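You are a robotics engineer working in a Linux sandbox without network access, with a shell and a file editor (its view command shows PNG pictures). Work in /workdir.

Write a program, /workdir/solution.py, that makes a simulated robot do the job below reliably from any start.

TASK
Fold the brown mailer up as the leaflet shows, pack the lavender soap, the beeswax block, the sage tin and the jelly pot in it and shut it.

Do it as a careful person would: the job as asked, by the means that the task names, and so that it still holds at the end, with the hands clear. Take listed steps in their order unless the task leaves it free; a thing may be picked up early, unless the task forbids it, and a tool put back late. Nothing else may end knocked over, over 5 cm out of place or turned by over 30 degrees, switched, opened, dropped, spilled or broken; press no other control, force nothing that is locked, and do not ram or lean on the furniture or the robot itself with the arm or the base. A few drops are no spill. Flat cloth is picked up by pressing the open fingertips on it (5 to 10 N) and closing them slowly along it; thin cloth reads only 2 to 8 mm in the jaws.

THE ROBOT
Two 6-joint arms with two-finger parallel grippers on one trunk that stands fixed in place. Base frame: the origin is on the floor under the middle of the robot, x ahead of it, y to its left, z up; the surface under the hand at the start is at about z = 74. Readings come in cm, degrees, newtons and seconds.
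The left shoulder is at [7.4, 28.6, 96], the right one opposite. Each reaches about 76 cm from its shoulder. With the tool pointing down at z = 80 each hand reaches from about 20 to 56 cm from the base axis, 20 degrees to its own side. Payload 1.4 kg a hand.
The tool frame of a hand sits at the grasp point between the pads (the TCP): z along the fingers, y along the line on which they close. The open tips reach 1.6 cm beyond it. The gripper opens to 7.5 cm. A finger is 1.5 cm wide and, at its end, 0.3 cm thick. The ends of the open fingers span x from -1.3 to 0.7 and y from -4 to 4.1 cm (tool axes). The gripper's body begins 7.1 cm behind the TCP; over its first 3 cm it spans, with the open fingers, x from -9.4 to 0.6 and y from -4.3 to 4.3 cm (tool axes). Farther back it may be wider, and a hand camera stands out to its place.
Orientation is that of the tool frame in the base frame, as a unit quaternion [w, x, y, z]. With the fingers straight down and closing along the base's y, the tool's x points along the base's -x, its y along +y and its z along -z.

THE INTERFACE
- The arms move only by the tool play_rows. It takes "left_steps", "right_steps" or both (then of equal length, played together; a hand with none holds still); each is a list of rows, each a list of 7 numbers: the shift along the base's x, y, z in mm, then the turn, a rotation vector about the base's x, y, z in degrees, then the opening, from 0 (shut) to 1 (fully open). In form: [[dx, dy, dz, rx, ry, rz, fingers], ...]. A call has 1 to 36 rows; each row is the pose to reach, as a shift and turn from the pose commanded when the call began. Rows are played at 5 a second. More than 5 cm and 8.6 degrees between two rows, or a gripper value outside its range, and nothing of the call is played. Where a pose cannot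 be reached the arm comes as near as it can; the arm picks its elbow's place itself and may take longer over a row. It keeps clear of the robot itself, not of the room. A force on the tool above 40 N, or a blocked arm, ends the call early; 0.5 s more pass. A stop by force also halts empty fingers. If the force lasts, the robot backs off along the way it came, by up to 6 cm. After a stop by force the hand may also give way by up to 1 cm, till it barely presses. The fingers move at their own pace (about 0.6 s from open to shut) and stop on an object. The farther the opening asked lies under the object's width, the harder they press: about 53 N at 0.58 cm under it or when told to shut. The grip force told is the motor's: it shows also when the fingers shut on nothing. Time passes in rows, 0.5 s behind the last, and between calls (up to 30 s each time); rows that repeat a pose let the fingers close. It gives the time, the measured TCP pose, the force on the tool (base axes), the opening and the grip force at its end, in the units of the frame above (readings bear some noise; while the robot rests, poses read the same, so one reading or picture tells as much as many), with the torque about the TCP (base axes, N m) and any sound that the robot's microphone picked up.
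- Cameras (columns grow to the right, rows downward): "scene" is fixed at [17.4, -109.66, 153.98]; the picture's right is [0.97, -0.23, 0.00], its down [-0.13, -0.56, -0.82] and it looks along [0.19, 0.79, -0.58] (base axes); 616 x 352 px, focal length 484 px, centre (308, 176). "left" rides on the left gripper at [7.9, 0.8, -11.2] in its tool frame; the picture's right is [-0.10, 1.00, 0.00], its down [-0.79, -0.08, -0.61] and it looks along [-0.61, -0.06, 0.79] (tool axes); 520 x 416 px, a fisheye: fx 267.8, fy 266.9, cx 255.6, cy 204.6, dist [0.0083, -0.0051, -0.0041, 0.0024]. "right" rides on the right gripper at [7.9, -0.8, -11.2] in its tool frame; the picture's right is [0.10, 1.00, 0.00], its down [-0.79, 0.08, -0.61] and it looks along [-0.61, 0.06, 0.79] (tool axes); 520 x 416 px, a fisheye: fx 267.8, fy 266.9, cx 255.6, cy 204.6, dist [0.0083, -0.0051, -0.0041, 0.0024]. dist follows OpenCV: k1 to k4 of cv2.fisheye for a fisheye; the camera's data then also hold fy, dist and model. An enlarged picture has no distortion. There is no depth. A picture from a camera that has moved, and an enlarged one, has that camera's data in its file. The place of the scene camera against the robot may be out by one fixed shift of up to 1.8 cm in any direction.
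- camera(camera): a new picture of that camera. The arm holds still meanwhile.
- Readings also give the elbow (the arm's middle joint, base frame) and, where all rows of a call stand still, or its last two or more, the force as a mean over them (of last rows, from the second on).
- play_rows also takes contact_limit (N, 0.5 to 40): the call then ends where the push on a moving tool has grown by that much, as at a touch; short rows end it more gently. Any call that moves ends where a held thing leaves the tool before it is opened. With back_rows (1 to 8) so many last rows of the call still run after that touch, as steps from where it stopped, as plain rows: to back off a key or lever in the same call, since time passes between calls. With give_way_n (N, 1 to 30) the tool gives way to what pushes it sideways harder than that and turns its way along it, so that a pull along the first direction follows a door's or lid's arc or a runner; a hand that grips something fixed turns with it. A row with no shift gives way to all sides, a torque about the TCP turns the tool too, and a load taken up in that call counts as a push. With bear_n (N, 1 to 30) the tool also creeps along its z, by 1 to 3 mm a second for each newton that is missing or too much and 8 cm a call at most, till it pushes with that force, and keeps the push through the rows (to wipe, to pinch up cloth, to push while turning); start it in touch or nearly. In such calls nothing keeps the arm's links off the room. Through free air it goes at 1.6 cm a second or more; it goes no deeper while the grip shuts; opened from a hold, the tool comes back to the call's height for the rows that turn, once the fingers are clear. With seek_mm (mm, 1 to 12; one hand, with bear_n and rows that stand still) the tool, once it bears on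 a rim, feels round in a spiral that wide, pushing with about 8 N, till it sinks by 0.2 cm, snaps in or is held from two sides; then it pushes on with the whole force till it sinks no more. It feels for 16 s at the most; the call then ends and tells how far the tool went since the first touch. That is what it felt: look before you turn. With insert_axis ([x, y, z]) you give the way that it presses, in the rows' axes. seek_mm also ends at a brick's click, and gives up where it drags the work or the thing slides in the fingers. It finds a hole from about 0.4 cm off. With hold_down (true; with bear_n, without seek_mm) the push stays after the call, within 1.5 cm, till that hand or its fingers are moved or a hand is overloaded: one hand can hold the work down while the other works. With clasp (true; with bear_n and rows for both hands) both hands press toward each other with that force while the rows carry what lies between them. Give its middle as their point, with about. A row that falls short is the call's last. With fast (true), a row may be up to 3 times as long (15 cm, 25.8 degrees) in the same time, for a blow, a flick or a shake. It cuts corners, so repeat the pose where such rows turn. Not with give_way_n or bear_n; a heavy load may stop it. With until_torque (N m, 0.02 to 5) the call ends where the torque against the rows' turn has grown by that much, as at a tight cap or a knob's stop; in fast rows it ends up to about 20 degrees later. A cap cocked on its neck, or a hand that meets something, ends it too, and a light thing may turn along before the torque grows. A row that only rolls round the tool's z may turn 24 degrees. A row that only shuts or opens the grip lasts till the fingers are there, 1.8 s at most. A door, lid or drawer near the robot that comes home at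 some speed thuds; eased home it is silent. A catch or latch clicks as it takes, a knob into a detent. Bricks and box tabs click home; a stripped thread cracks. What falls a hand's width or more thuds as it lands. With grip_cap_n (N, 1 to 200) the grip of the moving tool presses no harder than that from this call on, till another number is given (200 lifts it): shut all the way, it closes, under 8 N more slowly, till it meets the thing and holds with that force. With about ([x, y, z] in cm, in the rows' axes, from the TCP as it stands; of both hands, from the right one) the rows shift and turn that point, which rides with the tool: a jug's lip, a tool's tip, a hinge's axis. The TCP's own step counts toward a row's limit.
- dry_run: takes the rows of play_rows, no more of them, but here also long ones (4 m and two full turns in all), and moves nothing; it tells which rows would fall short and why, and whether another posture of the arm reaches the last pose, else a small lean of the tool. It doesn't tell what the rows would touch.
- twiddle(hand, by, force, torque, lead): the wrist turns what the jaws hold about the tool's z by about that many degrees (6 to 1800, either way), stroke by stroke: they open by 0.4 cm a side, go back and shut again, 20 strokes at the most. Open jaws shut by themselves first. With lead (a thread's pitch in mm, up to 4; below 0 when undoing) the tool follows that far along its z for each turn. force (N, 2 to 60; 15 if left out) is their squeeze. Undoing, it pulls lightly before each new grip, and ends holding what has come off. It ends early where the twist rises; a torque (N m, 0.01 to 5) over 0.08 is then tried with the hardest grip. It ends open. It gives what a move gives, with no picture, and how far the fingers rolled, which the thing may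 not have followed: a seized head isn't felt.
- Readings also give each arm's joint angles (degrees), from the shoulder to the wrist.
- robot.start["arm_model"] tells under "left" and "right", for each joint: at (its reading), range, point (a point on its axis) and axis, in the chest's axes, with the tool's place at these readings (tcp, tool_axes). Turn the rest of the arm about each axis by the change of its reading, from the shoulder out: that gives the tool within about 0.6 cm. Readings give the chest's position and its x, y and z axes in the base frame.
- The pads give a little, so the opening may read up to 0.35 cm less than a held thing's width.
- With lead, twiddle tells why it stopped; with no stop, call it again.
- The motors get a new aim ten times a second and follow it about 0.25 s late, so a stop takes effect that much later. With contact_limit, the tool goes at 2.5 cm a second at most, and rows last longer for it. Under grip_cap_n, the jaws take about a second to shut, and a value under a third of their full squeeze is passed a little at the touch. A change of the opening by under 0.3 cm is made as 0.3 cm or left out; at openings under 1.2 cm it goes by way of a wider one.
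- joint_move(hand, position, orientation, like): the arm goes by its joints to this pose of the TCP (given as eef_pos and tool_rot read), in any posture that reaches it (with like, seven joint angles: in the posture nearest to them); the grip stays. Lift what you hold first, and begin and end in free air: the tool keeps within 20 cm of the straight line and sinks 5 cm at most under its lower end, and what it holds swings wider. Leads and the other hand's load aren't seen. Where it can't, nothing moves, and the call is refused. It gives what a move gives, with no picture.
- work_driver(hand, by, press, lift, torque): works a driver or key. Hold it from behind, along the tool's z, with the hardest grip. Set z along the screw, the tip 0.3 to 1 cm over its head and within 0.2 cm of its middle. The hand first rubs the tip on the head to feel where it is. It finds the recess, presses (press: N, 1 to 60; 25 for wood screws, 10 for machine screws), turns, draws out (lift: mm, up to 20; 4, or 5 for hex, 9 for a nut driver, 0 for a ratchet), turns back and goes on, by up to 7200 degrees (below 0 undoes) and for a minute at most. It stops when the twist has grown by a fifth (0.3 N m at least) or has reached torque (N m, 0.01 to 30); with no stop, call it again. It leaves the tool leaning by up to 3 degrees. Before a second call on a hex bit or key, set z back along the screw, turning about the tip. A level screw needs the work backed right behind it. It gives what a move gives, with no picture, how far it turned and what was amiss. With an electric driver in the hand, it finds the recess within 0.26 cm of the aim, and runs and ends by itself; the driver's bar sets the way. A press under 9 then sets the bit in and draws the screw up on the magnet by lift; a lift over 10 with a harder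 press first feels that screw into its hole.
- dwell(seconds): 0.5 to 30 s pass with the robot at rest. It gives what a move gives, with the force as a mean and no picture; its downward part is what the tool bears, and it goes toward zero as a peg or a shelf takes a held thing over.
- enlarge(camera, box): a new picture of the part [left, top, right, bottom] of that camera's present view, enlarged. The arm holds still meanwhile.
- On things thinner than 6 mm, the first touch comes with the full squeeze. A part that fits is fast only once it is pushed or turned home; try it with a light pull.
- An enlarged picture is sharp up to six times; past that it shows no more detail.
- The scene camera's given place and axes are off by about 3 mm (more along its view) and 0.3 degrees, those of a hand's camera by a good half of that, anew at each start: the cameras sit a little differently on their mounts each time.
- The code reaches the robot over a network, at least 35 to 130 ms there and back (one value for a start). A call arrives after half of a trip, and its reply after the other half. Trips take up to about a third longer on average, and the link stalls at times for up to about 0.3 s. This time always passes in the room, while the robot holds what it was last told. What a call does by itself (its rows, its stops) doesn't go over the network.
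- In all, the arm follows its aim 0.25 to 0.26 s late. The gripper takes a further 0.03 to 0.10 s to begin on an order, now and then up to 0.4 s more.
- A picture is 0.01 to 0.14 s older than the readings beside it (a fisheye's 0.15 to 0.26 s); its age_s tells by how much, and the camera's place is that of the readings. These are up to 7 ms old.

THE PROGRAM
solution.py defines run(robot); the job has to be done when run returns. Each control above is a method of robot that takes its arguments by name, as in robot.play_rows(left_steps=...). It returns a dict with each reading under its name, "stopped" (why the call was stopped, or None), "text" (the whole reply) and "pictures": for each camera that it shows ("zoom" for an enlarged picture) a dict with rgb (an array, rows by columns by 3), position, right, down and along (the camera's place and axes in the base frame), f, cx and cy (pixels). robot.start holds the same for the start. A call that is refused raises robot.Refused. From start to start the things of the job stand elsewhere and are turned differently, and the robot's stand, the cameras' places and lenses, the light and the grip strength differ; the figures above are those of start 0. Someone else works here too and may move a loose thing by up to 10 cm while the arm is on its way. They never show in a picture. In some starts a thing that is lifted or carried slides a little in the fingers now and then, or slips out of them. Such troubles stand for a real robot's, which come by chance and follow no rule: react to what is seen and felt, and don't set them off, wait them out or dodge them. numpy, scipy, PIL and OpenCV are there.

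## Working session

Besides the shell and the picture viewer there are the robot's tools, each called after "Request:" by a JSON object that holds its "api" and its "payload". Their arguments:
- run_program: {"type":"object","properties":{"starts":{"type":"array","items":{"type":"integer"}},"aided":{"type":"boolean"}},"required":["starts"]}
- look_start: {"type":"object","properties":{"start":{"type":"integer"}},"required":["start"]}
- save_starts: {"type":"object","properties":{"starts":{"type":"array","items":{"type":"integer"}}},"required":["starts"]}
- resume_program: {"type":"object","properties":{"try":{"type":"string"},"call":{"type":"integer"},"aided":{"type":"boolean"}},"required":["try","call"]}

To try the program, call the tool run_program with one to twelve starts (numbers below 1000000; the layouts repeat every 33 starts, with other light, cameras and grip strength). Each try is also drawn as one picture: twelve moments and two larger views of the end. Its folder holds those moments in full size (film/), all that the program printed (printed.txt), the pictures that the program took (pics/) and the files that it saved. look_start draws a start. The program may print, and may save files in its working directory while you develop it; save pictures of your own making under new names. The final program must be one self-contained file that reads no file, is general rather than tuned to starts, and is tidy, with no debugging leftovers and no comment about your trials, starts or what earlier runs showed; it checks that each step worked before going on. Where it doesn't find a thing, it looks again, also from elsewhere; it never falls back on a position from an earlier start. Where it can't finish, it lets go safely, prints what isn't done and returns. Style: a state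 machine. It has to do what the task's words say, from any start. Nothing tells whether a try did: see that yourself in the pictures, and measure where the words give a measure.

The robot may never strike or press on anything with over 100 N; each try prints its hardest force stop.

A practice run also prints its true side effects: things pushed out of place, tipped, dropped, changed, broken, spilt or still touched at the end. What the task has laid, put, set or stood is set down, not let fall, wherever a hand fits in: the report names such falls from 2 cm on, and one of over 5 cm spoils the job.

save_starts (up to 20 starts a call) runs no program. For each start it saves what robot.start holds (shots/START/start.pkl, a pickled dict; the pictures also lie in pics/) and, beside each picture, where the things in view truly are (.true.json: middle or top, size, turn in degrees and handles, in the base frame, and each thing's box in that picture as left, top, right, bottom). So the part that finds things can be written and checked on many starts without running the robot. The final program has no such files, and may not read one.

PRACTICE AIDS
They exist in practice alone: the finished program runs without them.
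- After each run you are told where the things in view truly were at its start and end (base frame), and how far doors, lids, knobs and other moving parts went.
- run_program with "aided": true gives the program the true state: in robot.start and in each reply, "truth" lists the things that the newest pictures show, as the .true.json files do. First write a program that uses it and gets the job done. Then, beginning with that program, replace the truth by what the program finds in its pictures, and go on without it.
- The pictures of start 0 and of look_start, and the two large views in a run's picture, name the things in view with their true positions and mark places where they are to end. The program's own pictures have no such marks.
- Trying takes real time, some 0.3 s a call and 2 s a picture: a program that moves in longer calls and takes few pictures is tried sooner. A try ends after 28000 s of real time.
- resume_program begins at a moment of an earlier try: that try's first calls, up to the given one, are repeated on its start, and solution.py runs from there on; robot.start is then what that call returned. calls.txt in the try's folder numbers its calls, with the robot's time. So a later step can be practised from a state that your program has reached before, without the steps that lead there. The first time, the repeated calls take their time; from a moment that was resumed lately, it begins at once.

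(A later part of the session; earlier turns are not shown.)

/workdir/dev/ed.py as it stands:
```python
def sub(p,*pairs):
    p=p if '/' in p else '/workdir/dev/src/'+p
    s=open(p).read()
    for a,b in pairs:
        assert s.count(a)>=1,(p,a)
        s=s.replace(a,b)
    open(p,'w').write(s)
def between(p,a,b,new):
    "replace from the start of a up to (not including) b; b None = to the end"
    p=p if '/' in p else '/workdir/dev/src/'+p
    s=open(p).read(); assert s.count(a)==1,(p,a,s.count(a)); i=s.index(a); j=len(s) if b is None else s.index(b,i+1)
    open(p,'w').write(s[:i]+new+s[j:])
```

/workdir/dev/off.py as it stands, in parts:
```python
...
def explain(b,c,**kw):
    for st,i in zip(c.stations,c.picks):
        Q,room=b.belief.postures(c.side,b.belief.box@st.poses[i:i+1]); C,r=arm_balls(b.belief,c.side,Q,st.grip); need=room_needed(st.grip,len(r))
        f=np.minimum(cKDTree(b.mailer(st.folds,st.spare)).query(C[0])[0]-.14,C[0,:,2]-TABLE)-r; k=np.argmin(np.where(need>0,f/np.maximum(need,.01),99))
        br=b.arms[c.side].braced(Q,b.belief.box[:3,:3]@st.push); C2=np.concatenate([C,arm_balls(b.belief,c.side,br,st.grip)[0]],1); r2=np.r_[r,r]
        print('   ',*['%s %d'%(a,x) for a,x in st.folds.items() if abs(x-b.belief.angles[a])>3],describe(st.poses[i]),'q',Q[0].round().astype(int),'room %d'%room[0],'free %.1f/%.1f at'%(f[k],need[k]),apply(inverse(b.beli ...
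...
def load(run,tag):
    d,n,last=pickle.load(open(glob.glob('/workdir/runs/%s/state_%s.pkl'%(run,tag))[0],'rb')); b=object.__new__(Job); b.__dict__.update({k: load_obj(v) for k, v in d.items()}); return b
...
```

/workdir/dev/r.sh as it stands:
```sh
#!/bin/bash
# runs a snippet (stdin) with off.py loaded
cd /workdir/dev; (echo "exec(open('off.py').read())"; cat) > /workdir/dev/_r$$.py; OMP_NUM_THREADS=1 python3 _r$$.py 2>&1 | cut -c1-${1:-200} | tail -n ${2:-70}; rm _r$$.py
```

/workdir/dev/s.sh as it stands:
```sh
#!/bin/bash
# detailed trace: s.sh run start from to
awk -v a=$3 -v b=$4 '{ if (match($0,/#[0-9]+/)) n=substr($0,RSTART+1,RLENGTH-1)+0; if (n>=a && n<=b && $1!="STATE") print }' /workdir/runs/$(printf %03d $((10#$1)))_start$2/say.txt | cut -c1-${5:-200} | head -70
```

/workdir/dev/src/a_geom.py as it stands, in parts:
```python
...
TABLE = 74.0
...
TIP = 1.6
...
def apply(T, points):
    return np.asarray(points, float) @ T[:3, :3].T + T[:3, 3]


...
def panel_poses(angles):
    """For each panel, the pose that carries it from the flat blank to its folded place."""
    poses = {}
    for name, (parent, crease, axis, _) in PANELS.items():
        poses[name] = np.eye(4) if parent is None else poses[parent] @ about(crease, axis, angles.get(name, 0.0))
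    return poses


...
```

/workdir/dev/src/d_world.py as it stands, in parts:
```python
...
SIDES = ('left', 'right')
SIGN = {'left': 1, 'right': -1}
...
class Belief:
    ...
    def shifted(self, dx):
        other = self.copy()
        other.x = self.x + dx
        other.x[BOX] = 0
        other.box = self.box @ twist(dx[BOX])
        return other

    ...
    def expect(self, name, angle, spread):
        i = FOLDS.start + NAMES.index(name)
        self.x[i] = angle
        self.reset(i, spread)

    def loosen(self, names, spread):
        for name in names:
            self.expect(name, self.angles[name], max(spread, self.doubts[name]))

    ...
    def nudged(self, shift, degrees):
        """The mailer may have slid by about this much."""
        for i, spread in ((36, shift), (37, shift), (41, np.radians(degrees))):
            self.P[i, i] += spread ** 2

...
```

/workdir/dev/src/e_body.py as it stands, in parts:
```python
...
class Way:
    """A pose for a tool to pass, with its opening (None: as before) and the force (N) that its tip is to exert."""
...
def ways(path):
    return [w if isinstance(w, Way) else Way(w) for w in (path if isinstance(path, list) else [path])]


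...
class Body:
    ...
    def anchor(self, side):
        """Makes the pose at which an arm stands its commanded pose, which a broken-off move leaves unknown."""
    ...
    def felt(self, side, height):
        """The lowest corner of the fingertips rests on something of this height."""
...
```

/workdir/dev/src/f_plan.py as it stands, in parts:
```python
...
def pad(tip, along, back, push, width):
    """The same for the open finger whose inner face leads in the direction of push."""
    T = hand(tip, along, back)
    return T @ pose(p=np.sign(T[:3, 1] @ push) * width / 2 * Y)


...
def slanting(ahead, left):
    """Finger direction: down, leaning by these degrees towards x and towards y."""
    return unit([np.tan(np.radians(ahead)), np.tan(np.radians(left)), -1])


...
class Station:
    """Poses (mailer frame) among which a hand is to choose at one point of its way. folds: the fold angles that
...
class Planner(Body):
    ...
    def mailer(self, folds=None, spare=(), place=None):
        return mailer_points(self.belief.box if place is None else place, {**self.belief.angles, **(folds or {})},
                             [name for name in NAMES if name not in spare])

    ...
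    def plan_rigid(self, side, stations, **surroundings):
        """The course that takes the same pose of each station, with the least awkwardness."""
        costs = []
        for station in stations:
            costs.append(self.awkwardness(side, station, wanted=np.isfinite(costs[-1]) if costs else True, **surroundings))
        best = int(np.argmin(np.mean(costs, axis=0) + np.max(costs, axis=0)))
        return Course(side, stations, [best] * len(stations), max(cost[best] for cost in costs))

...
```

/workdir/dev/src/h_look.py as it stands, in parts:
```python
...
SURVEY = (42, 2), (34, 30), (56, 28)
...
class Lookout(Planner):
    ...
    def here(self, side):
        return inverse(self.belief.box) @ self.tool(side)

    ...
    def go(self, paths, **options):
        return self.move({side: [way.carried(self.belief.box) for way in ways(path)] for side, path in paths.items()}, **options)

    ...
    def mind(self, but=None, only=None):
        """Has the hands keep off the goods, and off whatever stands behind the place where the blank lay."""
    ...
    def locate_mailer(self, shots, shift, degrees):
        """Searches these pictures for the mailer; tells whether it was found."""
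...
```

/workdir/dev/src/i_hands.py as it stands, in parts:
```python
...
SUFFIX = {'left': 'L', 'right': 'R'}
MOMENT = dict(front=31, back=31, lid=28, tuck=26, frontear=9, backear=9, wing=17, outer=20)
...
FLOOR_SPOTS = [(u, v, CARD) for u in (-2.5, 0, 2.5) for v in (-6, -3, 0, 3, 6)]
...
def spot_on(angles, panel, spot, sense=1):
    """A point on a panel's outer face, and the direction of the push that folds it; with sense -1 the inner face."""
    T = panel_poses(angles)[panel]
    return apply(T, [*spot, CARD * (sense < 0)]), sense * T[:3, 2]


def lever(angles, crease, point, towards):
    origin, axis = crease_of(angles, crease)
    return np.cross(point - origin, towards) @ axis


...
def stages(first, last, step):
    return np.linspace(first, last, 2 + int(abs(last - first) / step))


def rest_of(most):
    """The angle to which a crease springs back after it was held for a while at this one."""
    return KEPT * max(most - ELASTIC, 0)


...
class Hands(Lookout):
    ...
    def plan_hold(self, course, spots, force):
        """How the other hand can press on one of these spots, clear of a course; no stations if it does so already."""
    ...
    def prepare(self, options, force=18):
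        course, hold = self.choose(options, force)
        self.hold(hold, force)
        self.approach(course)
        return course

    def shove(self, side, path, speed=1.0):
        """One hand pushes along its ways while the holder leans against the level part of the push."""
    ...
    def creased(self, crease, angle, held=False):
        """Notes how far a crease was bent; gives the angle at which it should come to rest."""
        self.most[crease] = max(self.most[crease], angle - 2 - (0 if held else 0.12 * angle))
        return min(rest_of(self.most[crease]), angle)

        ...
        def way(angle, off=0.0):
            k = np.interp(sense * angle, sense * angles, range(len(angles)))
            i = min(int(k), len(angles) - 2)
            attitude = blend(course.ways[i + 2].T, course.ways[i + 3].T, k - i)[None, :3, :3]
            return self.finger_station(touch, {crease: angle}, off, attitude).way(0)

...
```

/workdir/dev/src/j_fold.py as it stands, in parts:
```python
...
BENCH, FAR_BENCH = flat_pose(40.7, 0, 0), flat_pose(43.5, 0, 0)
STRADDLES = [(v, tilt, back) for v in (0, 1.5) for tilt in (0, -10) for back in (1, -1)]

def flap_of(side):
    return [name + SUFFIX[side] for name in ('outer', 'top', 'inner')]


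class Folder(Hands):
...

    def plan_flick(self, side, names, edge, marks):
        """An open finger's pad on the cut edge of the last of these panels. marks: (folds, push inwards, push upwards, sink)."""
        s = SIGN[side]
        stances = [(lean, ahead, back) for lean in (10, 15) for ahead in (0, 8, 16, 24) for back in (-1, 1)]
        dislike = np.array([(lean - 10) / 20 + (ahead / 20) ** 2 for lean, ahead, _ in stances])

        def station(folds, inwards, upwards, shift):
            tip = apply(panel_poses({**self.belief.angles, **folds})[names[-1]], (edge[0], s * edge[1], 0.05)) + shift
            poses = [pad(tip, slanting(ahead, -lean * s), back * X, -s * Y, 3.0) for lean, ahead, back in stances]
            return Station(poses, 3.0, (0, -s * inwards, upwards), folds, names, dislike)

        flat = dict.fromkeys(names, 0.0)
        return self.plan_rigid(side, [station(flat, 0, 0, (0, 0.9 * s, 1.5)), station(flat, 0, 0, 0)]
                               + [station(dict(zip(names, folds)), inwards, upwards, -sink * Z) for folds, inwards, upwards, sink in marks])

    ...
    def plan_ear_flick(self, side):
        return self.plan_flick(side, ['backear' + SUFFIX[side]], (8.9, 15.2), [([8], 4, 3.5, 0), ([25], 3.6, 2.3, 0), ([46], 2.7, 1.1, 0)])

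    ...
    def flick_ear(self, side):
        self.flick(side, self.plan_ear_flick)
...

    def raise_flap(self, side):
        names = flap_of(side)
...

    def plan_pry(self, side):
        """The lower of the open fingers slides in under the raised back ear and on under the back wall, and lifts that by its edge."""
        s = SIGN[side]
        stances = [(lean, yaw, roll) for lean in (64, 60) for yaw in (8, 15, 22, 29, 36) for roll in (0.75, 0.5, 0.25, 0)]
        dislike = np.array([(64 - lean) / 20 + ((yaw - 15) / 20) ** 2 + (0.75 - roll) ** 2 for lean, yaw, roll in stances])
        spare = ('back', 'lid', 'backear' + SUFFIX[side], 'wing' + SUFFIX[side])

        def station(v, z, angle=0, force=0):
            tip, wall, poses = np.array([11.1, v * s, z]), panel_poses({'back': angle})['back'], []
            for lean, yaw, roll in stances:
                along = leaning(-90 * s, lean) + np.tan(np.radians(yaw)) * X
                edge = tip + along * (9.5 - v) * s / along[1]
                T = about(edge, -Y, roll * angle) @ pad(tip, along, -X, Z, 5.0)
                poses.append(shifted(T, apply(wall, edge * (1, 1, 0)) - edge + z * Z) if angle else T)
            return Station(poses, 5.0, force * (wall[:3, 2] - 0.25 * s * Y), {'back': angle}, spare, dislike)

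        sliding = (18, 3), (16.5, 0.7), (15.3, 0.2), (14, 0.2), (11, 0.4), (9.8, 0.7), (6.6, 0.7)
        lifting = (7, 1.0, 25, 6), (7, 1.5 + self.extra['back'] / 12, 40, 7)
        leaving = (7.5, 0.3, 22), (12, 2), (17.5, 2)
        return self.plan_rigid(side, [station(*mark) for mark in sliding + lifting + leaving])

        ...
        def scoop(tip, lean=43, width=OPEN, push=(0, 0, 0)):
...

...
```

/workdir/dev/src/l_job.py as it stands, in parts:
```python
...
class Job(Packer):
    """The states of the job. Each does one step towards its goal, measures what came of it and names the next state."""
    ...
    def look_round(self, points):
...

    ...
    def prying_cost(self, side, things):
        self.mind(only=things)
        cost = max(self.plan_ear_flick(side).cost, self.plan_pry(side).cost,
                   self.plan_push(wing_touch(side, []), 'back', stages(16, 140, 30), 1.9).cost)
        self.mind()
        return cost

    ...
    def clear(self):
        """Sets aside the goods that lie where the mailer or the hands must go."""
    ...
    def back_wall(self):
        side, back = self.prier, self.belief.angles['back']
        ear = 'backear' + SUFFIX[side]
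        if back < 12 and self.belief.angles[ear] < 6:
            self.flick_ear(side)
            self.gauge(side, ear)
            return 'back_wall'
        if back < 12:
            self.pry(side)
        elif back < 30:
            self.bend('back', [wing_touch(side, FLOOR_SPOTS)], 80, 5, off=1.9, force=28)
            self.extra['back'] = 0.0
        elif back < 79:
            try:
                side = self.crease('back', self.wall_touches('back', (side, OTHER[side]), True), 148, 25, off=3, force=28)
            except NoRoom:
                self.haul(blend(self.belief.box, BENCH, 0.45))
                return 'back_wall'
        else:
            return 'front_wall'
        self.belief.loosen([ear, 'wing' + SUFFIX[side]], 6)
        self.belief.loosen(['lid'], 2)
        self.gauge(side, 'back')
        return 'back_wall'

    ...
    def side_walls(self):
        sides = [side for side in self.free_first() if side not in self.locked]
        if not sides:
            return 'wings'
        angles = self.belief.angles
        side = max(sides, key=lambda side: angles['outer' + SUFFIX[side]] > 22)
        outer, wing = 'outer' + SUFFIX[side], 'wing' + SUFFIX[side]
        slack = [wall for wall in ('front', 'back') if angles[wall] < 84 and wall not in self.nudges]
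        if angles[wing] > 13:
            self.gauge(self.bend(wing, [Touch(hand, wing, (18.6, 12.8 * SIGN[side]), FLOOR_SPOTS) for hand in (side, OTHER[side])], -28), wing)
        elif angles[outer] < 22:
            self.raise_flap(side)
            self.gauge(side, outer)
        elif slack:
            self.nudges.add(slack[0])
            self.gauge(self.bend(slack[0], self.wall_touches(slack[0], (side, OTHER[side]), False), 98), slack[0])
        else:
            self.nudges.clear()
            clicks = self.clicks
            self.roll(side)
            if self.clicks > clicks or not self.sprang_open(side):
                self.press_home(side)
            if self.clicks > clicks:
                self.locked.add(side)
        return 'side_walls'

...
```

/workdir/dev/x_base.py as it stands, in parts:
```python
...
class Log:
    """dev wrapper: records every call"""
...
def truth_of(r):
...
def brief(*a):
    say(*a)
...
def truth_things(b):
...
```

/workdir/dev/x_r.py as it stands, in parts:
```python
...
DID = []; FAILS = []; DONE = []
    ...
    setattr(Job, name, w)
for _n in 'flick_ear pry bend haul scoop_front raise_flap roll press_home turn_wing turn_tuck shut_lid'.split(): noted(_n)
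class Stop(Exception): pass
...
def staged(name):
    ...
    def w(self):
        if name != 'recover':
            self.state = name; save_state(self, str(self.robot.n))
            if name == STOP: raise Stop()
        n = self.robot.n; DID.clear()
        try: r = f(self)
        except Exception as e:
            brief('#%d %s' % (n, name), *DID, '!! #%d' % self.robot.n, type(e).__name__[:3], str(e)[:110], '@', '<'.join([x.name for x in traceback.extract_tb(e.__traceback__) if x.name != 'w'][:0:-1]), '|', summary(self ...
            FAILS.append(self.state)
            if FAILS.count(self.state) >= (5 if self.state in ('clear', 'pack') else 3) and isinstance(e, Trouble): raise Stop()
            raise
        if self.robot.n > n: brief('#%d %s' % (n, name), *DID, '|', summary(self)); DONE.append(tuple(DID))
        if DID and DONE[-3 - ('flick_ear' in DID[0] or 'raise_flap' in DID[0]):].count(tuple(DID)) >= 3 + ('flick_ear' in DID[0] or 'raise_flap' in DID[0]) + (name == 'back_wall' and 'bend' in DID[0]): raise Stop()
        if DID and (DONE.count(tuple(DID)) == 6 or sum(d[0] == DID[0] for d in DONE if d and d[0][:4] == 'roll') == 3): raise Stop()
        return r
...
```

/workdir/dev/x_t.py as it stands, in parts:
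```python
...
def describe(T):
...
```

```bash
cd /workdir/dev
python3 - <<'E'
from ed import *
between('j_fold.py','    def plan_flick(self','    def plan_pry(self','''    def plan_flick(self, side, names, edge, to):
        """An open finger lifts the last of these panels twice: a little by friction on its cut edge, then from under that edge."""
        crease, inwards = names[0], -SIGN[side] * Y
        stances = [(ahead, back) for ahead in (0, 8, 16, 24) for back in (-1, 1)]

        def station(lean, angle, load, thrust, shift=0):
            folds = {**dict.fromkeys(names, 9 * load), crease: angle}
            angles = {**self.belief.angles, **folds}
            tip, normal = spot_on(angles, names[-1], (edge[0], SIGN[side] * edge[1]))
            along = panel_poses(angles)[names[-1]][:3, :3] @ inwards
            lift = (load * MOMENT[crease[:-1]] - thrust * lever(angles, crease, tip, along)) / lever(angles, crease, tip, normal)
            tip = tip + 0.05 * normal + np.interp(angle, (20, 60), (0, 1.2)) * along + shift
            poses = [pad(tip, slanting(ahead, lean * inwards[1]), back * X, inwards, 3.0) for ahead, back in stances]
            return Station(poses, 3.0, thrust * along + lift * normal, folds, names, np.array([(ahead / 20) ** 2 for ahead, _ in stances]))

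        off, rest = 1.2 * Z - 0.9 * inwards, 0.85 * rest_of(to)
        rubbing = [(0, 0, 0, off), (0, 0, 5), (4, 0.6, 5), (16 / len(names) + 2, 1, 4.5), (1, 0.1, 3), (1, 0, 0, -inwards)]
        lifting = ([(0, 0, 0, off), (0, 0, 3.5), (4, 0.6, 3.5)] + [(a, 1, 3) for a in stages(12, to, 15)]
                   + [((to + rest) / 2, 0.5, 2), (rest, 0, 0), (rest, 0, 0, -2.5 * inwards)])
        return self.plan_rigid(side, [station(6.5, *mark) for mark in rubbing] + [station(25, *mark) for mark in lifting])

    def seat(self, side, way):
        """Sets a fingertip on the table beside a cut edge and slides it against that."""
        inwards = -SIGN[side] * Y
        beside = shifted(way.T, -0.9 * inwards)
        self.go({side: [shifted(beside, -0.5 * Z), Way(beside, None, -6 * Z)]}, speed=0.5)
        self.felt(side, TABLE)
        self.go({side: [Way(way.T, None, way.push + 3 * inwards - 6 * Z), Way(way.T, None, way.push - 5 * Z)]}, speed=0.5, leading=0)

    def flick(self, side, names, edge, to):
        course = self.prepare([(partial(self.plan_flick, side, names, edge, to), FLOOR_SPOTS)], 28)
        self.seat(side, course.ways[1])
        self.shove(side, course.ways[2:4], speed=0.8)
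        self.robot.dwell(seconds=8)
        self.shove(side, course.ways[4:7], speed=0.6)
        self.seat(side, course.ways[7])
        self.shove(side, course.ways[8:], speed=0.9)
        self.belief.expect(names[0], self.creased(names[0], to), 9)
        self.belief.loosen(names[1:], 2.5)
        self.belief.nudged(0.3, 1)

''')
sub('j_fold.py',("STRADDLES = [","EAR_FLICK, FLAP_FLICK = ((8.9, 15.2), 44), ((-0.5, 22.87), 72)\nSTRADDLES = ["))
sub('l_job.py',("self.plan_ear_flick(side).cost","self.plan_flick(side, ['backear' + SUFFIX[side]], *EAR_FLICK).cost"),("self.flick_ear(side)","self.flick(side, [ear], *EAR_FLICK)"),("self.raise_flap(side)","self.flick(side, flap_of(side), *FLAP_FLICK)"))
sub('./x_r.py',("flick_ear pry bend haul scoop_front raise_flap","flick pry bend haul scoop_front"),("('flick_ear' in DID[0] or 'raise_flap' in DID[0])","('flick' in DID[0])"))
E
cat > x_f3.py <<'E'
import time
def run(robot):
    t0 = time.time()
    b = Job(Log(robot))
    shots = b.look_round(SURVEY[:1])
    b.locate_mailer(shots, 20, 180)
    b.far_end = b.mailer()[:, 0].max(); truth_things(b); b.mind()
    out = []
    def note(names):
        a = truth_of(b.robot.last)[1]; out.append('/'.join('%.1f' % a.get(n, -99) for n in names))
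    for name in ('shove', 'seat'):
        def w(*a, f=getattr(b, name), name=name, **k):
            f(*a, **k); note(names)
            if name == 'seat': out.append('(%.1f %.2f F%d)' % ((b.here(a[0])[1, 3] - a[1].T[1, 3]) * -SIGN[a[0]], b.here(a[0])[2, 3] - a[1].T[2, 3], b.arms[a[0]].force[2]))
        setattr(b, name, w)
    for side in SIDES:
        for names, spec in ((['backear' + SUFFIX[side]], EAR_FLICK), (flap_of(side), FLAP_FLICK)):
            out.clear()
            try: b.flick(side, names, *spec)
            except Trouble as e: brief('TR', names[0], e); b.anchor(side); continue
            m, a = truth_of(b.robot.last)
            brief(names[0], describe(b.here(side)), *out, m['centre'][:2], m['yaw'])
            for n in names: b.belief.expect(n, a.get(n, b.belief.angles[n]), 2)
    brief('END #%d real %.0f' % (b.robot.n, time.time() - t0))
E
python3 build.py x_t.py x_f3.py; ./r.sh <<'E'
b=load('083_start23',416); print({k:round(v) for k,v in b.belief.angles.items()}, b.locked)
side=[s for s in SIDES if s not in b.locked][0]
c=b.plan_flick(side,flap_of(side),*FLAP_FLICK); print(c.cost); explain(b,c)
for w in c.ways: print(apply(w.T,TIP*Z),w.push)
print(b.plan_hold(c,FLOOR_SPOTS,28).cost)
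E
```

```text
UNDEFINED Stop in dev_shove
NO ATTRIBUTE scene
{'floor': 0, 'front': 87, 'back': 89, 'lid': 3, 'tuck': 0, 'outerL': 0, 'topL': 0, 'innerL': 0, 'frontearL': 88, 'backearL': 88, 'wingL': 0, 'outerR': 89, 'topR': 90, 'innerR': 90, 'frontearR': 97, 'b
0.19486871415904244
    (8 -6 c-179) q [  9  37 107  32  84   9] room 56 free 4.9/1.3 at [ 6.5 20.3 11.9] plate 13.7  dis 0.2 cost 0.2
    (8 -6 c-179) q [ 10  39 107  30  84  11] room 58 free 4.1/1.3 at [ 6.5 19.4 10.7] plate 13.8  dis 0.2 cost 0.2
    outerL 4 topL 5 innerL 5 (8 -6 c-179) q [ 11  36 106  34  84  11] room 54 free 3.8/1.3 at [ 6.5 19.2 12.8] plate 13.8  dis 0.2 cost 0.2
    outerL 7 topL 9 innerL 9 (8 -6 c-179) q [ 11  34 105  36  84  12] room 51 free 3.4/1.3 at [ 6.5 18.7 14.3] plate 13.8  dis 0.2 cost 0.2
    (8 -6 c-179) q [ 10  38 107  30  84  11] room 57 free 4.0/1.3 at [ 6.5 19.4 11.2] plate 13.8  dis 0.2 cost 0.2
    (8 -6 c-179) q [  9  38 107  30  84   9] room 58 free 5.1/1.3 at [ 6.5 20.4 11. ] plate 13.7  dis 0.2 cost 0.2
    (8 -25 c-176) q [  0  38 108  30  64   3] room 57 free 6.9/1.3 at [ 5.2 28.2  8. ] plate 13.9  dis 0.2 cost 0.2
    (8 -25 c-176) q [  1  40 109  27  64   4] room 60 free 4.6/1.0 at [ 4.1 26.6  5.6] plate 13.8  dis 0.2 cost 0.2
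    outerL 4 topL 5 innerL 5 (8 -25 c-176) q [  2  37 108  31  64   5] room 57 free 7.1/1.3 at [ 6.7 22.4 11.3] plate 13.8  dis 0.2 cost 0.2
    outerL 12 topL 9 innerL 9 (8 -25 c-176) q [  3  33 107  35  65   6] room 53 free 6.4/1.3 at [ 6.7 21.6 13.8] plate 13.9  dis 0.2 cost 0.2
    outerL 24 topL 9 innerL 9 (8 -25 c-176) q [  5  30 105  39  65   8] room 49 free 5.0/1.3 at [ 5.2 20.2 16. ] plate 14.0  dis 0.2 cost 0.2
    outerL 36 topL 9 innerL 9 (8 -25 c-176) q [  8  29 103  41  66  11] room 46 free 3.7/1.3 at [ 5.2 18.4 17.8] plate 14.2  dis 0.2 cost 0.2
    outerL 48 topL 9 innerL 9 (8 -25 c-176) q [ 11  28 101  43  66  14] room 45 free 2.2/1.0 at [ 4.1 15.8 17.8] plate 14.5  dis 0.2 cost 0.2
    outerL 60 topL 9 innerL 9 (8 -25 c-176) q [14 28 99 43 67 18] room 44 free 2.0/1.0 at [ 4.1 13.5 18.7] plate 14.7  dis 0.2 cost 0.2
    outerL 72 topL 9 innerL 9 (8 -25 c-176) q [17 28 97 44 68 21] room 44 free 2.2/1.3 at [ 5.2 11.6 20.7] plate 14.9  dis 0.2 cost 0.2
    outerL 52 topL 4 innerL 4 (8 -25 c-176) q [ 11  28 101  42  66  14] room 45 free 2.1/1.0 at [ 4.1 15.7 17.8] plate 14.6  dis 0.2 cost 0.2
    outerL 32 (8 -25 c-176) q [  5  31 105  38  65   8] room 49 free 4.9/1.3 at [ 5.2 20.2 15.9] plate 14.0  dis 0.2 cost 0.2
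    outerL 32 (8 -25 c-176) q [  1  31 105  40  64   4] room 47 free 7.5/1.3 at [ 6.7 22.7 16. ] plate 13.9  dis 0.2 cost 0.2
[-0.5 22.3  1.4] [0. 0. 0.]
[-0.5 21.4  0.2] [ 0.  -5.   0.1]
[-0.5 21.2  2.3] [ 0.  -5.2  0.1]
[-0.5 20.8  3.8] [ 0.  -5.1  0.2]
[-0.5 21.4  0.6] [ 0.  -3.   0.1]
[-0.5 22.4  0.4] [ 0. -0.  0.]
[-0.5 22.4  1.9] [0. 0. 0.]
[-0.5 21.5  0.7] [ 0.  -3.5  0. ]
[-0.5 21.3  2.8] [ 0.  -3.7  0.4]
[-0.5 20.6  5.3] [ 0.  -3.6  0.3]
[-0.5 19.3  7.6] [ 0.  -3.6 -0.5]
[-0.5 17.4  9.4] [ 0.  -3.5 -1.2]
[-0.5 15.3 10.8] [ 0.  -3.1 -1.9]
[-0.5 13.  11.6] [ 0.  -2.7 -2.5]
[-0.5 10.6 12.3] [ 0.  -2.1 -3. ]
[-0.5 15.2 10.7] [ 0.  -1.8 -1.3]
[-0.5 19.2  7.5] [ 0. -0.  0.]
[-0.5 21.7  7.5] [ 0. -0.  0.]
0.3487788163829308
```

Request:
{"api": "run_program", "payload": {"starts": [9,14,7], "aided": true}}

```text
start 9: the program ran to its end; ended at 188 s after 74 calls; force stops 0; side effects: gift box is still touched; picture: runs/087_start9/film.png
truly, at the start (base frame, cm): brown mailer middle [38.7, 7.8, 74.1], turned -84.0 degrees; lavender soap middle [48.4, -24.3, 75.2], turned 118.0 degrees; brown mailer inside top [39.1, 7.9, 74.3], turned -84.0 degrees; beeswax block middle [63.6, 29.1, 75.0], turned 8.0 degrees; sage tin middle [36.7, 48.5, 75.2], turned 31.0 degrees; jelly pot middle [55.3, -7.4, 75.9], turned -92.0 degrees; brown mailer left front ear middle [28.3, 19.0, 74.1], turned to -0.0 degrees (shut 90.0, open 0.0); brown mailer left inner wall middle [36.6, 27.6, 74.1], turned to 0.0 degrees (shut 90.0, open 0.0); brown mailer left wall top middle [37.0, 24.2, 74.1], turned to 0.0 degrees (shut 90.0, open 0.0); brown mailer left outer wall middle [37.3, 20.8, 74.1], turned to 0.0 degrees (shut 90.0, open 0.0); brown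 mailer left back ear middle [46.5, 21.0, 74.1], turned to 0.0 degrees (shut 90.0, open 0.0); brown mailer front wall middle [29.5, 6.8, 74.1], turned to 0.0 degrees (shut 90.0, open 0.0); brown mailer back wall middle [48.0, 8.8, 74.1], turned to -0.0 degrees (shut 90.0, open 0.0); brown mailer left lid wing middle [56.0, 20.8, 74.1], turned to 0.0 degrees (shut 90.0, open 0.0); brown mailer right front ear middle [30.9, -5.3, 74.1], turned to -0.0 degrees (shut 90.0, open 0.0); brown mailer lid middle [57.1, 9.8, 74.1], turned to -0.0 degrees (shut 90.0, open 0.0)
truly, at the end (base frame, cm): brown mailer middle [38.7, 7.8, 74.1], turned -84.0 degrees; lavender soap middle [48.4, -24.3, 75.2], turned 118.0 degrees; brown mailer inside top [39.1, 7.9, 74.3], turned -84.0 degrees; beeswax block middle [63.6, 29.1, 75.0], turned 8.0 degrees; sage tin middle [36.7, 48.5, 75.2], turned 31.0 degrees; jelly pot middle [55.3, -7.4, 75.9], turned -92.0 degrees; brown mailer right inner wall middle [40.7, -10.4, 79.5], turned to 1.4 degrees (shut 90.0, open 0.0); brown mailer right wall top middle [40.4, -7.6, 77.6], turned to 1.3 degrees (shut 90.0, open 0.0); brown mailer left outer wall middle [37.4, 20.3, 75.8], turned to 30.8 degrees (shut 90.0, open 0.0); brown mailer back wall middle [48.0, 8.8, 74.1], turned to 0.0 degrees (shut 90.0, open 0.0); brown mailer front wall middle [29.5, 6.8, 74.1], turned to 0.0 degrees (shut 90.0, open 0.0); brown mailer right outer wall middle [40.1, -4.6, 75.8], turned to 31.2 degrees (shut 90.0, open 0.0); brown mailer left wall top middle [37.1, 23.3, 77.6], turned to 1.3 degrees (shut 90.0, open 0.0); brown mailer left back ear middle [46.5, 21.0, 74.2], turned to 0.9 degrees (shut 90.0, open 0.0); brown mailer left front ear middle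 [28.3, 19.0, 74.1], turned to 0.0 degrees (shut 90.0, open 0.0); brown mailer left inner wall middle [36.8, 26.1, 79.4], turned to 1.3 degrees (shut 90.0, open 0.0)
truly, parts that move: brown mailer left front ear turns from 90 (shut) to 0 (open) degrees: -0 at the start, -0 to -0 on the way, 0 at the end; brown mailer left inner wall turns from 90 (shut) to 0 (open) degrees: 0 at the start, 0 to 8 on the way, 1.3 at the end; brown mailer left wall top turns from 90 (shut) to 0 (open) degrees: 0 at the start, 0 to 8.6 on the way, 1.3 at the end; brown mailer left outer wall turns from 90 (shut) to 0 (open) degrees: 0 at the start, 0 to 41.4 on the way, 30.8 at the end; brown mailer left back ear turns from 90 (shut) to 0 (open) degrees: 0 at the start, 0 to 13.2 on the way, 0.9 at the end; brown mailer front wall turns from 90 (shut) to 0 (open) degrees: 0 at the start, 0 to 0 on the way, 0 at the end; brown mailer back wall turns from 90 (shut) to 0 (open) degrees: -0 at the start, -0 to -0 on the way, 0 at the end; brown mailer left lid wing turns from 90 (shut) to 0 (open) degrees: 0 at the start, 0 to 0 on the way, -0 at the end

start 14: the program ran to its end; ended at 176 s after 73 calls; force stops 0; side effects: gift box is still touched; picture: runs/087_start14/film.png
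truly, at the start (base frame, cm): brown mailer middle [43.5, 1.9, 74.1], turned -81.0 degrees; lavender soap middle [59.7, -13.4, 75.2], turned 84.0 degrees; brown mailer inside top [43.9, 2.0, 74.3], turned -81.0 degrees; beeswax block middle [50.0, 40.0, 75.0], turned -17.0 degrees; sage tin middle [40.6, 39.3, 75.2], turned 140.0 degrees; jelly pot middle [48.9, -30.1, 75.9], turned -163.0 degrees; brown mailer right front ear middle [36.3, -11.5, 74.1], turned to -0.0 degrees (shut 90.0, open 0.0); brown mailer front wall middle [34.4, 0.5, 74.1], turned to 0.0 degrees (shut 90.0, open 0.0); brown mailer right outer wall middle [45.5, -10.9, 74.1], turned to 0.0 degrees (shut 90.0, open 0.0); brown mailer right wall top middle [46.0, -14.4, 74.1], turned to 0.0 degrees (shut 90.0, open 0.0); brown mailer right inner wall middle [46.5, -17.7, 74.1], turned to 0.0 degrees (shut 90.0, open 0.0); brown mailer left inner wall middle [40.5, 21.6, 74.1], turned to 0.0 degrees (shut 90.0, open 0.0); brown mailer left wall top middle [41.0, 18.2, 74.1], turned to 0.0 degrees (shut 90.0, open 0.0); brown mailer left front ear middle [32.6, 12.7, 74.1], turned to -0.0 degrees (shut 90.0, open 0.0); brown mailer left outer wall middle [41.6, 14.8, 74.1], turned to 0.0 degrees (shut 90.0, open 0.0); brown mailer right back ear middle [54.4, -8.8, 74.1], turned to 0.0 degrees (shut 90.0, open 0.0)
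truly, at the end (base frame, cm): brown mailer middle [43.5, 2.0, 74.1], turned -81.0 degrees; lavender soap middle [59.7, -13.4, 75.2], turned 84.0 degrees; brown mailer inside top [43.9, 2.0, 74.3], turned -81.0 degrees; beeswax block middle [50.0, 40.0, 75.0], turned -17.0 degrees; sage tin middle [40.6, 39.3, 75.2], turned 140.0 degrees; jelly pot middle [48.9, -30.1, 75.9], turned -163.0 degrees; brown mailer right inner wall middle [46.3, -16.2, 79.6], turned to 1.4 degrees (shut 90.0, open 0.0); brown mailer right wall top middle [45.8, -13.3, 77.6], turned to 1.3 degrees (shut 90.0, open 0.0); brown mailer front wall middle [34.3, 0.6, 74.2], turned to 0.0 degrees (shut 90.0, open 0.0); brown mailer left outer wall middle [41.6, 14.4, 75.8], turned to 30.8 degrees (shut 90.0, open 0.0); brown mailer back wall middle [52.7, 3.4, 74.1], turned to 0.0 degrees (shut 90.0, open 0.0); brown mailer right outer wall middle [45.4, -10.4, 75.8], turned to 31.6 degrees (shut 90.0, open 0.0); brown mailer left wall top middle [41.2, 17.3, 77.6], turned to 1.3 degrees (shut 90.0, open 0.0); brown mailer left front ear middle [32.6, 12.7, 74.2], turned to 0.0 degrees (shut 90.0, open 0.0); brown mailer left back ear middle [50.7, 15.4, 74.4], turned to 4.9 degrees (shut 90.0, open 0.0); brown mailer right front ear middle [36.3, -11.5, 74.2], turned to 0.0 degrees (shut 90.0, open 0.0)
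truly, parts that move: brown mailer right front ear turns from 90 (shut) to 0 (open) degrees: -0 at the start, -0 to -0 on the way, 0 at the end; brown mailer front wall turns from 90 (shut) to 0 (open) degrees: 0 at the start, 0 to 0 on the way, 0 at the end; brown mailer right outer wall turns from 90 (shut) to 0 (open) degrees: 0 at the start, 0 to 42.8 on the way, 31.6 at the end; brown mailer right wall top turns from 90 (shut) to 0 (open) degrees: 0 at the start, 0 to 8.3 on the way, 1.3 at the end; brown mailer right inner wall turns from 90 (shut) to 0 (open) degrees: 0 at the start, 0 to 7.8 on the way, 1.4 at the end; brown mailer left inner wall turns from 90 (shut) to 0 (open) degrees: 0 at the start, 0 to 8.9 on the way, 1.4 at the end; brown mailer left wall top turns from 90 (shut) to 0 (open) degrees: 0 at the start, 0 to 9.4 on the way, 1.3 at the end; brown mailer left front ear turns from 90 (shut) to 0 (open) degrees: -0 at the start, -0 to -0 on the way, 0 at the end

start 7: the program ran to its end; ended at 174 s after 69 calls; force stops 0; side effects: gift box is still touched; picture: runs/087_start7/film.png
truly, at the start (base frame, cm): brown mailer middle [36.7, -0.4, 74.1], turned -85.0 degrees; lavender soap middle [51.5, -28.0, 75.2], turned -77.0 degrees; brown mailer inside top [37.1, -0.4, 74.3], turned -85.0 degrees; beeswax block middle [50.8, 22.1, 75.0], turned 146.0 degrees; sage tin middle [25.8, 39.3, 75.2], turned 9.0 degrees; jelly pot middle [22.7, -29.1, 75.9], turned -21.0 degrees; brown mailer left outer wall middle [35.6, 12.5, 74.1], turned to 0.0 degrees (shut 90.0, open 0.0); brown mailer left front ear middle [26.5, 11.0, 74.1], turned to -0.0 degrees (shut 90.0, open 0.0); brown mailer left wall top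 middle [35.3, 16.0, 74.1], turned to 0.0 degrees (shut 90.0, open 0.0); brown mailer left inner wall middle [35.0, 19.4, 74.1], turned to 0.0 degrees (shut 90.0, open 0.0); brown mailer right front ear middle [28.6, -13.4, 74.1], turned to -0.0 degrees (shut 90.0, open 0.0); brown mailer front wall middle [27.5, -1.2, 74.1], turned to 0.0 degrees (shut 90.0, open 0.0); brown mailer left back ear middle [44.8, 12.6, 74.1], turned to 0.0 degrees (shut 90.0, open 0.0); brown mailer right outer wall middle [37.8, -13.4, 74.1], turned to 0.0 degrees (shut 90.0, open 0.0); brown mailer right wall top middle [38.1, -16.8, 74.1], turned to 0.0 degrees (shut 90.0, open 0.0); brown mailer right inner wall middle [38.4, -20.3, 74.1], turned to 0.0 degrees (shut 90.0, open 0.0)
truly, at the end (base frame, cm): brown mailer middle [36.7, -0.4, 74.1], turned -85.0 degrees; lavender soap middle [51.5, -28.0, 75.2], turned -77.0 degrees; brown mailer inside top [37.1, -0.4, 74.3], turned -85.0 degrees; beeswax block middle [50.8, 22.1, 75.0], turned 146.0 degrees; sage tin middle [25.8, 39.3, 75.2], turned 9.0 degrees; jelly pot middle [22.7, -29.1, 75.9], turned -21.0 degrees; brown mailer right inner wall middle [38.3, -18.8, 79.5], turned to 1.4 degrees (shut 90.0, open 0.0); brown mailer right wall top middle [38.1, -15.9, 77.6], turned to 1.3 degrees (shut 90.0, open 0.0); brown mailer left outer wall middle [35.6, 12.1, 75.8], turned to 31.3 degrees (shut 90.0, open 0.0); brown mailer back wall middle [46.0, 0.4, 74.1], turned to 0.0 degrees (shut 90.0, open 0.0); brown mailer front wall middle [27.5, -1.2, 74.2], turned to 0.0 degrees (shut 90.0, open 0.0); brown mailer right outer wall middle [37.8, -12.9, 75.8], turned to 31.1 degrees (shut 90.0, open 0.0); brown mailer left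 wall top middle [35.4, 15.0, 77.6], turned to 1.3 degrees (shut 90.0, open 0.0); brown mailer left back ear middle [44.8, 12.5, 74.5], turned to 8.3 degrees (shut 90.0, open 0.0); brown mailer left front ear middle [26.5, 11.0, 74.2], turned to 0.0 degrees (shut 90.0, open 0.0); brown mailer right front ear middle [28.6, -13.4, 74.2], turned to -0.0 degrees (shut 90.0, open 0.0)
truly, parts that move: brown mailer left outer wall turns from 90 (shut) to 0 (open) degrees: 0 at the start, 0 to 42.3 on the way, 31.3 at the end; brown mailer left front ear turns from 90 (shut) to 0 (open) degrees: -0 at the start, -0 to -0 on the way, 0 at the end; brown mailer left wall top turns from 90 (shut) to 0 (open) degrees: 0 at the start, 0 to 9.7 on the way, 1.3 at the end; brown mailer left inner wall turns from 90 (shut) to 0 (open) degrees: 0 at the start, 0 to 9.2 on the way, 1.4 at the end; brown mailer right front ear turns from 90 (shut) to 0 (open) degrees: -0 at the start, -0 to -0 on the way, -0 at the end; brown mailer front wall turns from 90 (shut) to 0 (open) degrees: 0 at the start, 0 to 0 on the way, 0 at the end; brown mailer left back ear turns from 90 (shut) to 0 (open) degrees: 0 at the start, 0 to 11.8 on the way, 8.3 at the end; brown mailer right outer wall turns from 90 (shut) to 0 (open) degrees: 0 at the start, 0 to 41.9 on the way, 31.1 at the end
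```

```bash
cd /workdir/dev; for s in 9 14 7; do echo == $s; cat ../runs/087_start$s/brief.txt | cut -c1-220; done; grep "^#" ../runs/087_start9/say.txt | sed -n 4,13p | cut -c1-150
```

```text
== 9
backearL (0 -25 c-179) -0.0 (0.4 0.05 F3) 13.2 0.3 0.2 (0.2 0.09 F4) 1.0 [38.7, 7.8] -84.0
outerL (0 -25 c-179) 0.0/-0.0/-0.0 (0.4 0.05 F2) 6.8/8.4/7.9 0.1/0.9/1.0 0.1/0.9/1.0 (0.1 0.13 F2) 30.8/1.3/1.4 [38.7, 7.8] -84.0
backearR (15 24 c174) -0.0 (0.4 0.15 F3) 7.3 1.1 1.1 (0.2 0.21 F2) 4.6 [38.7, 7.8] -84.0
outerR (0 24 c179) 0.0/-0.0/0.0 (0.3 -0.04 F2) 6.3/8.8/8.3 0.7/1.2/1.3 0.7/1.2/1.3 (0.3 0.03 F5) 31.2/1.3/1.4 [38.7, 7.8] -84.0
END #74 real 363
== 14
backearL (0 -24 c-179) -0.0 (0.5 0.02 F2) 9.6 1.3 1.1 (0.4 0.09 F4) 4.9 [43.5, 1.9] -81.0
outerL (0 -24 c179) 0.0/-0.0/-0.0 (0.2 -0.05 F2) 6.6/9.2/8.7 0.6/1.2/1.2 0.5/1.2/1.2 (0.2 0.07 F7) 30.9/1.3/1.4 [43.5, 1.9] -81.0
backearR (15 24 c173) -0.0 (0.4 0.31 F3) 5.6 0.2 0.1 (0.2 0.26 F5) 0.0 [43.5, 1.9] -81.0
outerR (0 25 c179) 0.0/-0.0/-0.0 (0.2 0.06 F2) 5.8/8.2/7.7 0.4/1.1/1.2 0.4/1.1/1.2 (0.2 0.13 F5) 31.6/1.3/1.4 [43.5, 2.0] -81.0
END #73 real 348
== 7
backearL (0 -24 c179) -0.0 (0.3 0.01 F3) 11.8 1.2 1.0 (0.2 0.13 F5) 8.3 [36.7, -0.4] -85.0
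outerL (0 -24 c-179) 0.0/-0.0/-0.0 (0.0 0.07 F3) 6.5/9.7/9.2 0.5/1.1/1.2 0.5/1.1/1.2 (0.1 0.12 F7) 31.4/1.3/1.4 [36.7, -0.4] -85.0
backearR (0 25 c-179) -0.0 (0.6 0.05 F2) 10.5 1.2 1.1 (0.4 0.08 F3) -0.0 [36.7, -0.4] -85.0
outerR (0 25 c-179) 0.0/-0.0/0.0 (0.4 -0.11 F1) 8.2/8.3/7.7 0.7/1.2/1.3 0.6/1.2/1.3 (0.4 0.07 F2) 31.1/1.3/1.4 [36.7, -0.4] -85.0
END #69 real 345
#14 bear_down<hold r[-0.2 -2.8 -0.3] lag[0.4 0.1 0.6] F[1 0 26] w0.0 | 
#20 seat<flick l[8.8 14.6 0.4] lag[0.1 0. -0.2] F[-2 -2 3] w3.0 | 
#21 seat<flick l[8.7 13.3 0.3] lag[0.2 0.4 -0.1] F[-4 4 3] w3.0 | 
#22  l[8.7 13.2 1.7] lag[0.2 0.3 0.3] F[0 4 -2] w3.0 | backearL 13
#24  l[8.8 14.8 1.4] lag[0.1 -0. 0.5] F[2 0 -1] w3.0 | backearL 0
#25 seat<flick l[8.9 14.8 0.8] lag[0. -0. -0.1] F[-1 -2 2] w3.0 | 
#26 seat<flick l[9. 13.6 0.8] lag[-0.1 0.2 -0.1] F[-1 2 5] w3.0 | 
#27  l[8.6 16. 2.4] lag[0.3 0.2 -0.1] F[-4 -1 0] w3.0 | 
#33 seat<flick l[-0.4 22.3 0.3] lag[-0.2 -0. -0.1] F[0 1 4] w3.0 | 
#34 seat<flick l[-0.4 20.9 0.3] lag[-0.2 0.5 -0.1] F[-1 4 3] w3.0 | 
```

```bash
cd /workdir/dev; python3 - <<'E'
from ed import *
sub('j_fold.py',("((8.9, 15.2), 44), ((-0.5, 22.87), 72)","((8.9, 15.2), 32, 40), ((-0.5, 22.87), 8, 76)"),
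("def plan_flick(self, side, names, edge, to):","def plan_flick(self, side, names, edge, first, to):"),
("""        off, rest = 1.2 * Z - 0.9 * inwards, 0.85 * rest_of(to)
        rubbing = [(0, 0, 0, off), (0, 0, 5), (4, 0.6, 5), (16 / len(names) + 2, 1, 4.5), (1, 0.1, 3), (1, 0, 0, -inwards)]
""","""        off, ajar, rest = 1.2 * Z - 0.9 * inwards, rest_of(first) + 2, 0.85 * rest_of(to)
        rubbing = [(0, 0, 0, off), (0, 0, 5), (first / 2, first / (first + 6), 5), (first, 1, 4.5), (ajar, 0.1, 3), (ajar, 0, 0, -inwards)]
"""),
("def flick(self, side, names, edge, to):","def flick(self, side, names, edge, first, to):"),("self.plan_flick, side, names, edge, to)","self.plan_flick, side, names, edge, first, to)"))
E
for a in "3 122 142" "10 73 95" "5 111 131" "3 174 197"; do set -- $a; echo == $1; ./s.sh 083 $1 $2 $3 175 | grep -v "touch_down\|let_go" ; done
```

```text
== 3
   #122 look l 0.62 [33.2  5.6] -29.2 back 21~1(21)
   #126 look r 0.87 [33.2  5.5] -29.4 
#131 bear_down<hold r[-0.3 -2.6 -0.1] lag[0.2 0.4 0.5] F[0 1 23] w0.0 | 
   #136 look l 0.8 [33.2  5.5] -29.5 
#137 bend<back_wall l[19.2 12.1 2.1] lag[-0.3 -1.7 -0.1] F[-4 4 0] w0.0 | 
#138 bend l[7.3 10.3 12.2] lag[1. 0.2 1.] F[4 0 -1] w0.0 | BOX 33.6 4.6 -31 t0 back 15 wingL 24
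#140 bend l[18.1 10.8 7.9] lag[-0.1 -0.2 -0.3] F[-5 0 0] w0.0 | 
#141 reach_for<bend l[17.7 17.8 7.2] lag[0.4 -0. 0.9] F[-1 0 0] w0.0 | 
   #142 look l 0.2 [33.2  5.5] -29.5 back 45~7(15) backearL 15~6(15) wingL 0~6(24)
   #142 look l None [33.2  5.5] -29.5 back 45~35(15) backearL 15~6(15) wingL 0~6(24)
#122 back_wall bend:back !! #142 Tro the mailer is not where it was @ watch<gauge | BOX 33.6 4.6 -31 back 15(b45) wL 24(b0)
#142 recover | wL 24(b0)
   plan plan_push<choose<bend l 1.9 0s (50 -57 c-160) (40 -62 c-160) [19.2 17.5  1.2]
   plan plan_hold<choose<bend r 0.2 1s (-5 8 c-80) (-5 8 c-80) [-0.2 -2.4  0.4]
== 10
   #73 look l 0.67 [34.8  5. ] -28.8 back 18~1(19)
   #77 look r 0.81 [35.  5.] -28.7 
#82 bear_down<hold r[-0.1 -3.2 -0.1] lag[0.2 0.3 0.4] F[1 2 27] w0.0 | 
#83 TRAVEL left True LEAFLET [35.  24.1 13.3] t0
   #87 look l 0.68 [34.9  4.9] -28.8 
#88 bend<back_wall l[18.7 10.4 0.5] lag[0.6 -0. 1.2] F[5 0 -2] w0.0 | 
#89 bend l[8.1 11.1 11.9] lag[0.2 -0.5 1.3] F[6 0 -2] w0.0 | wingL 43 back 70 lid 6
#91 bend l[18.3 11.3 7.1] lag[-0. -0.6 -0.2] F[-5 1 1] w0.0 | wingL 26 back 31 lid 0
#92 reach_for<bend l[18.3 18.3 7.5] lag[-0. -0.4 0.] F[0 0 0] w0.0 | wingL 22
   #93 look l 0.59 [35.  5.] -28.6 back 31~2(31) backearL 16~6(17) wingL 23~1(22)
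   #95 look l 0.72 [35.1  4.8] -29.5 back 31~1(31) backearL 19~1(17)
#73 back_wall bend:back | back 31 wL 22
   plan plan_push<choose<bend l 0.7 0s (50 -57 c-160) (20 -57 c-177) [17.  17.6  3. ]
   plan plan_hold<choose<bend r 1.9 0s (-16 26 c142) (-16 26 c142) [ -1.7 -13.8   0.6]
   plan plan_push<choose<bend r 3.4 0s (-20 57 c-170) (-20 57 c-177) [ 17.7 -17.6   3.1]
   plan plan_push<choose<bend l 1.4 0s (50 -57 c-160) (29 -57 c-172) [19.2 17.6  4.2]
   plan plan_hold<choose<bend r 1.7 1s (-16 26 c142) (-16 26 c142) [ -1.7 -13.8   0.6]
   plan plan_push<choose<bend r 49.9 0s (-20 57 c-177) (-20 57 c-177) [ 19.8 -17.6   4.2]
#95 back_wall bend:back | back 84(b87) lid 8(b4) beL -2
== 5
   #111 look r 0.81 [44.3 -1. ] -26.9 back 22~1(22)
   #114 look l 0.91 [44.3 -1. ] -27.0 
#118 bear_down<hold l[-0.8 -0.4 -0.6] lag[1. -0.3 1.] F[0 0 24] w0.0 | 
   #123 look r 0.77 [44.5 -1.2] -27.1 
#124 bend<back_wall r[20.4 -10.9 2.9] lag[-0.3 0.6 -0.] F[-4 0 0] w0.0 | 
#125 bend r[8. -10.4 12.6] lag[0.4 0.1 0.6] F[4 -2 -3] w0.0 | wingR 7 back 80 lid 6
#127 bend r[18.2 -10.2 7.] lag[0.1 -0.1 -0.1] F[-5 1 1] w0.0 | wingR 2 back 41 lid 1
#128 reach_for<bend r[18.1 -17.7 6.7] lag[0.2 0.1 0.9] F[4 -2 -1] w0.0 | 
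   #129 look r 0.82 [44.4 -1.3] -27.1 back 40~1(39) backearR 13~6(14) wingR 2~1(2)
#130 TRAVEL right True backearL 1
   #131 look r 0.88 [44.5 -1. ] -27.1 back 39~1(39) backearR 13~1(14)
#111 back_wall bend:back | back 39
   plan plan_push<choose<bend r 0.4 0s (-20 57 c-164) (-20 57 c-164) [ 17.3 -17.5   4.8]
   plan plan_hold<choose<bend l 0.6 0s (16 -26 c-123) (16 -26 c-123) [-1.6 13.7  0.6]
#131 back_wall bend:back | back 84 beL -1(b-8) beR -2
== 3
   #174 look l 0.63 [33.8  5.1] -31.2 back 37~1(36) backearL 17~1(15)
   #177 look r 0.61 [33.7  5. ] -31.1 
#183 bear_down<hold r[-0.5 -14. 0.6] lag[-0.3 -0.6 -0.5] F[0 -1 4] w0.0 | 
   #188 look l 0.82 [33.4  4.9] -31.0 
#189 bend<crease l[18.4 8.3 3.7] lag[0.3 -0. 1.] F[4 0 -3] w0.0 | BOX 34.1 4.1 -34 t1 wingL 29
#191 bend l[-5.7 8.3 6.1] lag[0.7 -0.2 1.] F[0 1 1] w0.0 | BOX 23.0 6.0 9 t1 wingL 35 backearR -1 back 57
#193 bend l[10.3 8.7 13.3] lag[0.2 -0.3 0.1] F[-4 1 0] w0.0 | BOX 25.7 6.2 -1 t4 wingL 25 back 48
#194 reach_for<bend l[10.7 18. 14.2] lag[-0.3 -0.3 -0.2] F[-3 0 1] w0.0 | BOX 25.7 6.2 -1 t0 back 36
   #195 look l 0.4 [33.4  4.9] -31.1 back 104~2(36) backearL -6~12(?) wingL 26~6(25) backearR -6~12(-0)
#196 TRAVEL left True back 30
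   #197 look l 0.19 [33.4  4.9] -31.1 back 104~35(30) backearL -6~12(15) wingL 26~6(25) backearR -6~12(-0)
   #197 look l 0.25 [33.4  4.9] -31.1 back 104~35(30) backearL -6~35(15) wingL 26~6(25) backearR -6~35(-0)
#174 back_wall bend:back !! #197 Tro the mailer is not where it was @ watch<inspect<gauge | BOX 25.7 6.1 -1 boxerr[7.7 -1.2 -30.1] back 30(b104) beL 15(b-6) beR 0(b-6)
#197 recover | 
   plan plan_push<choose<bend l 0.3 0s (10 -62 c179) (-10 -62 c171) [19.1 18.4  5.9]
   plan plan_hold<choose<bend r 0.1 1s (0 0 c-100) (0 0 c-100) [ 0.  -3.   0.3]
```

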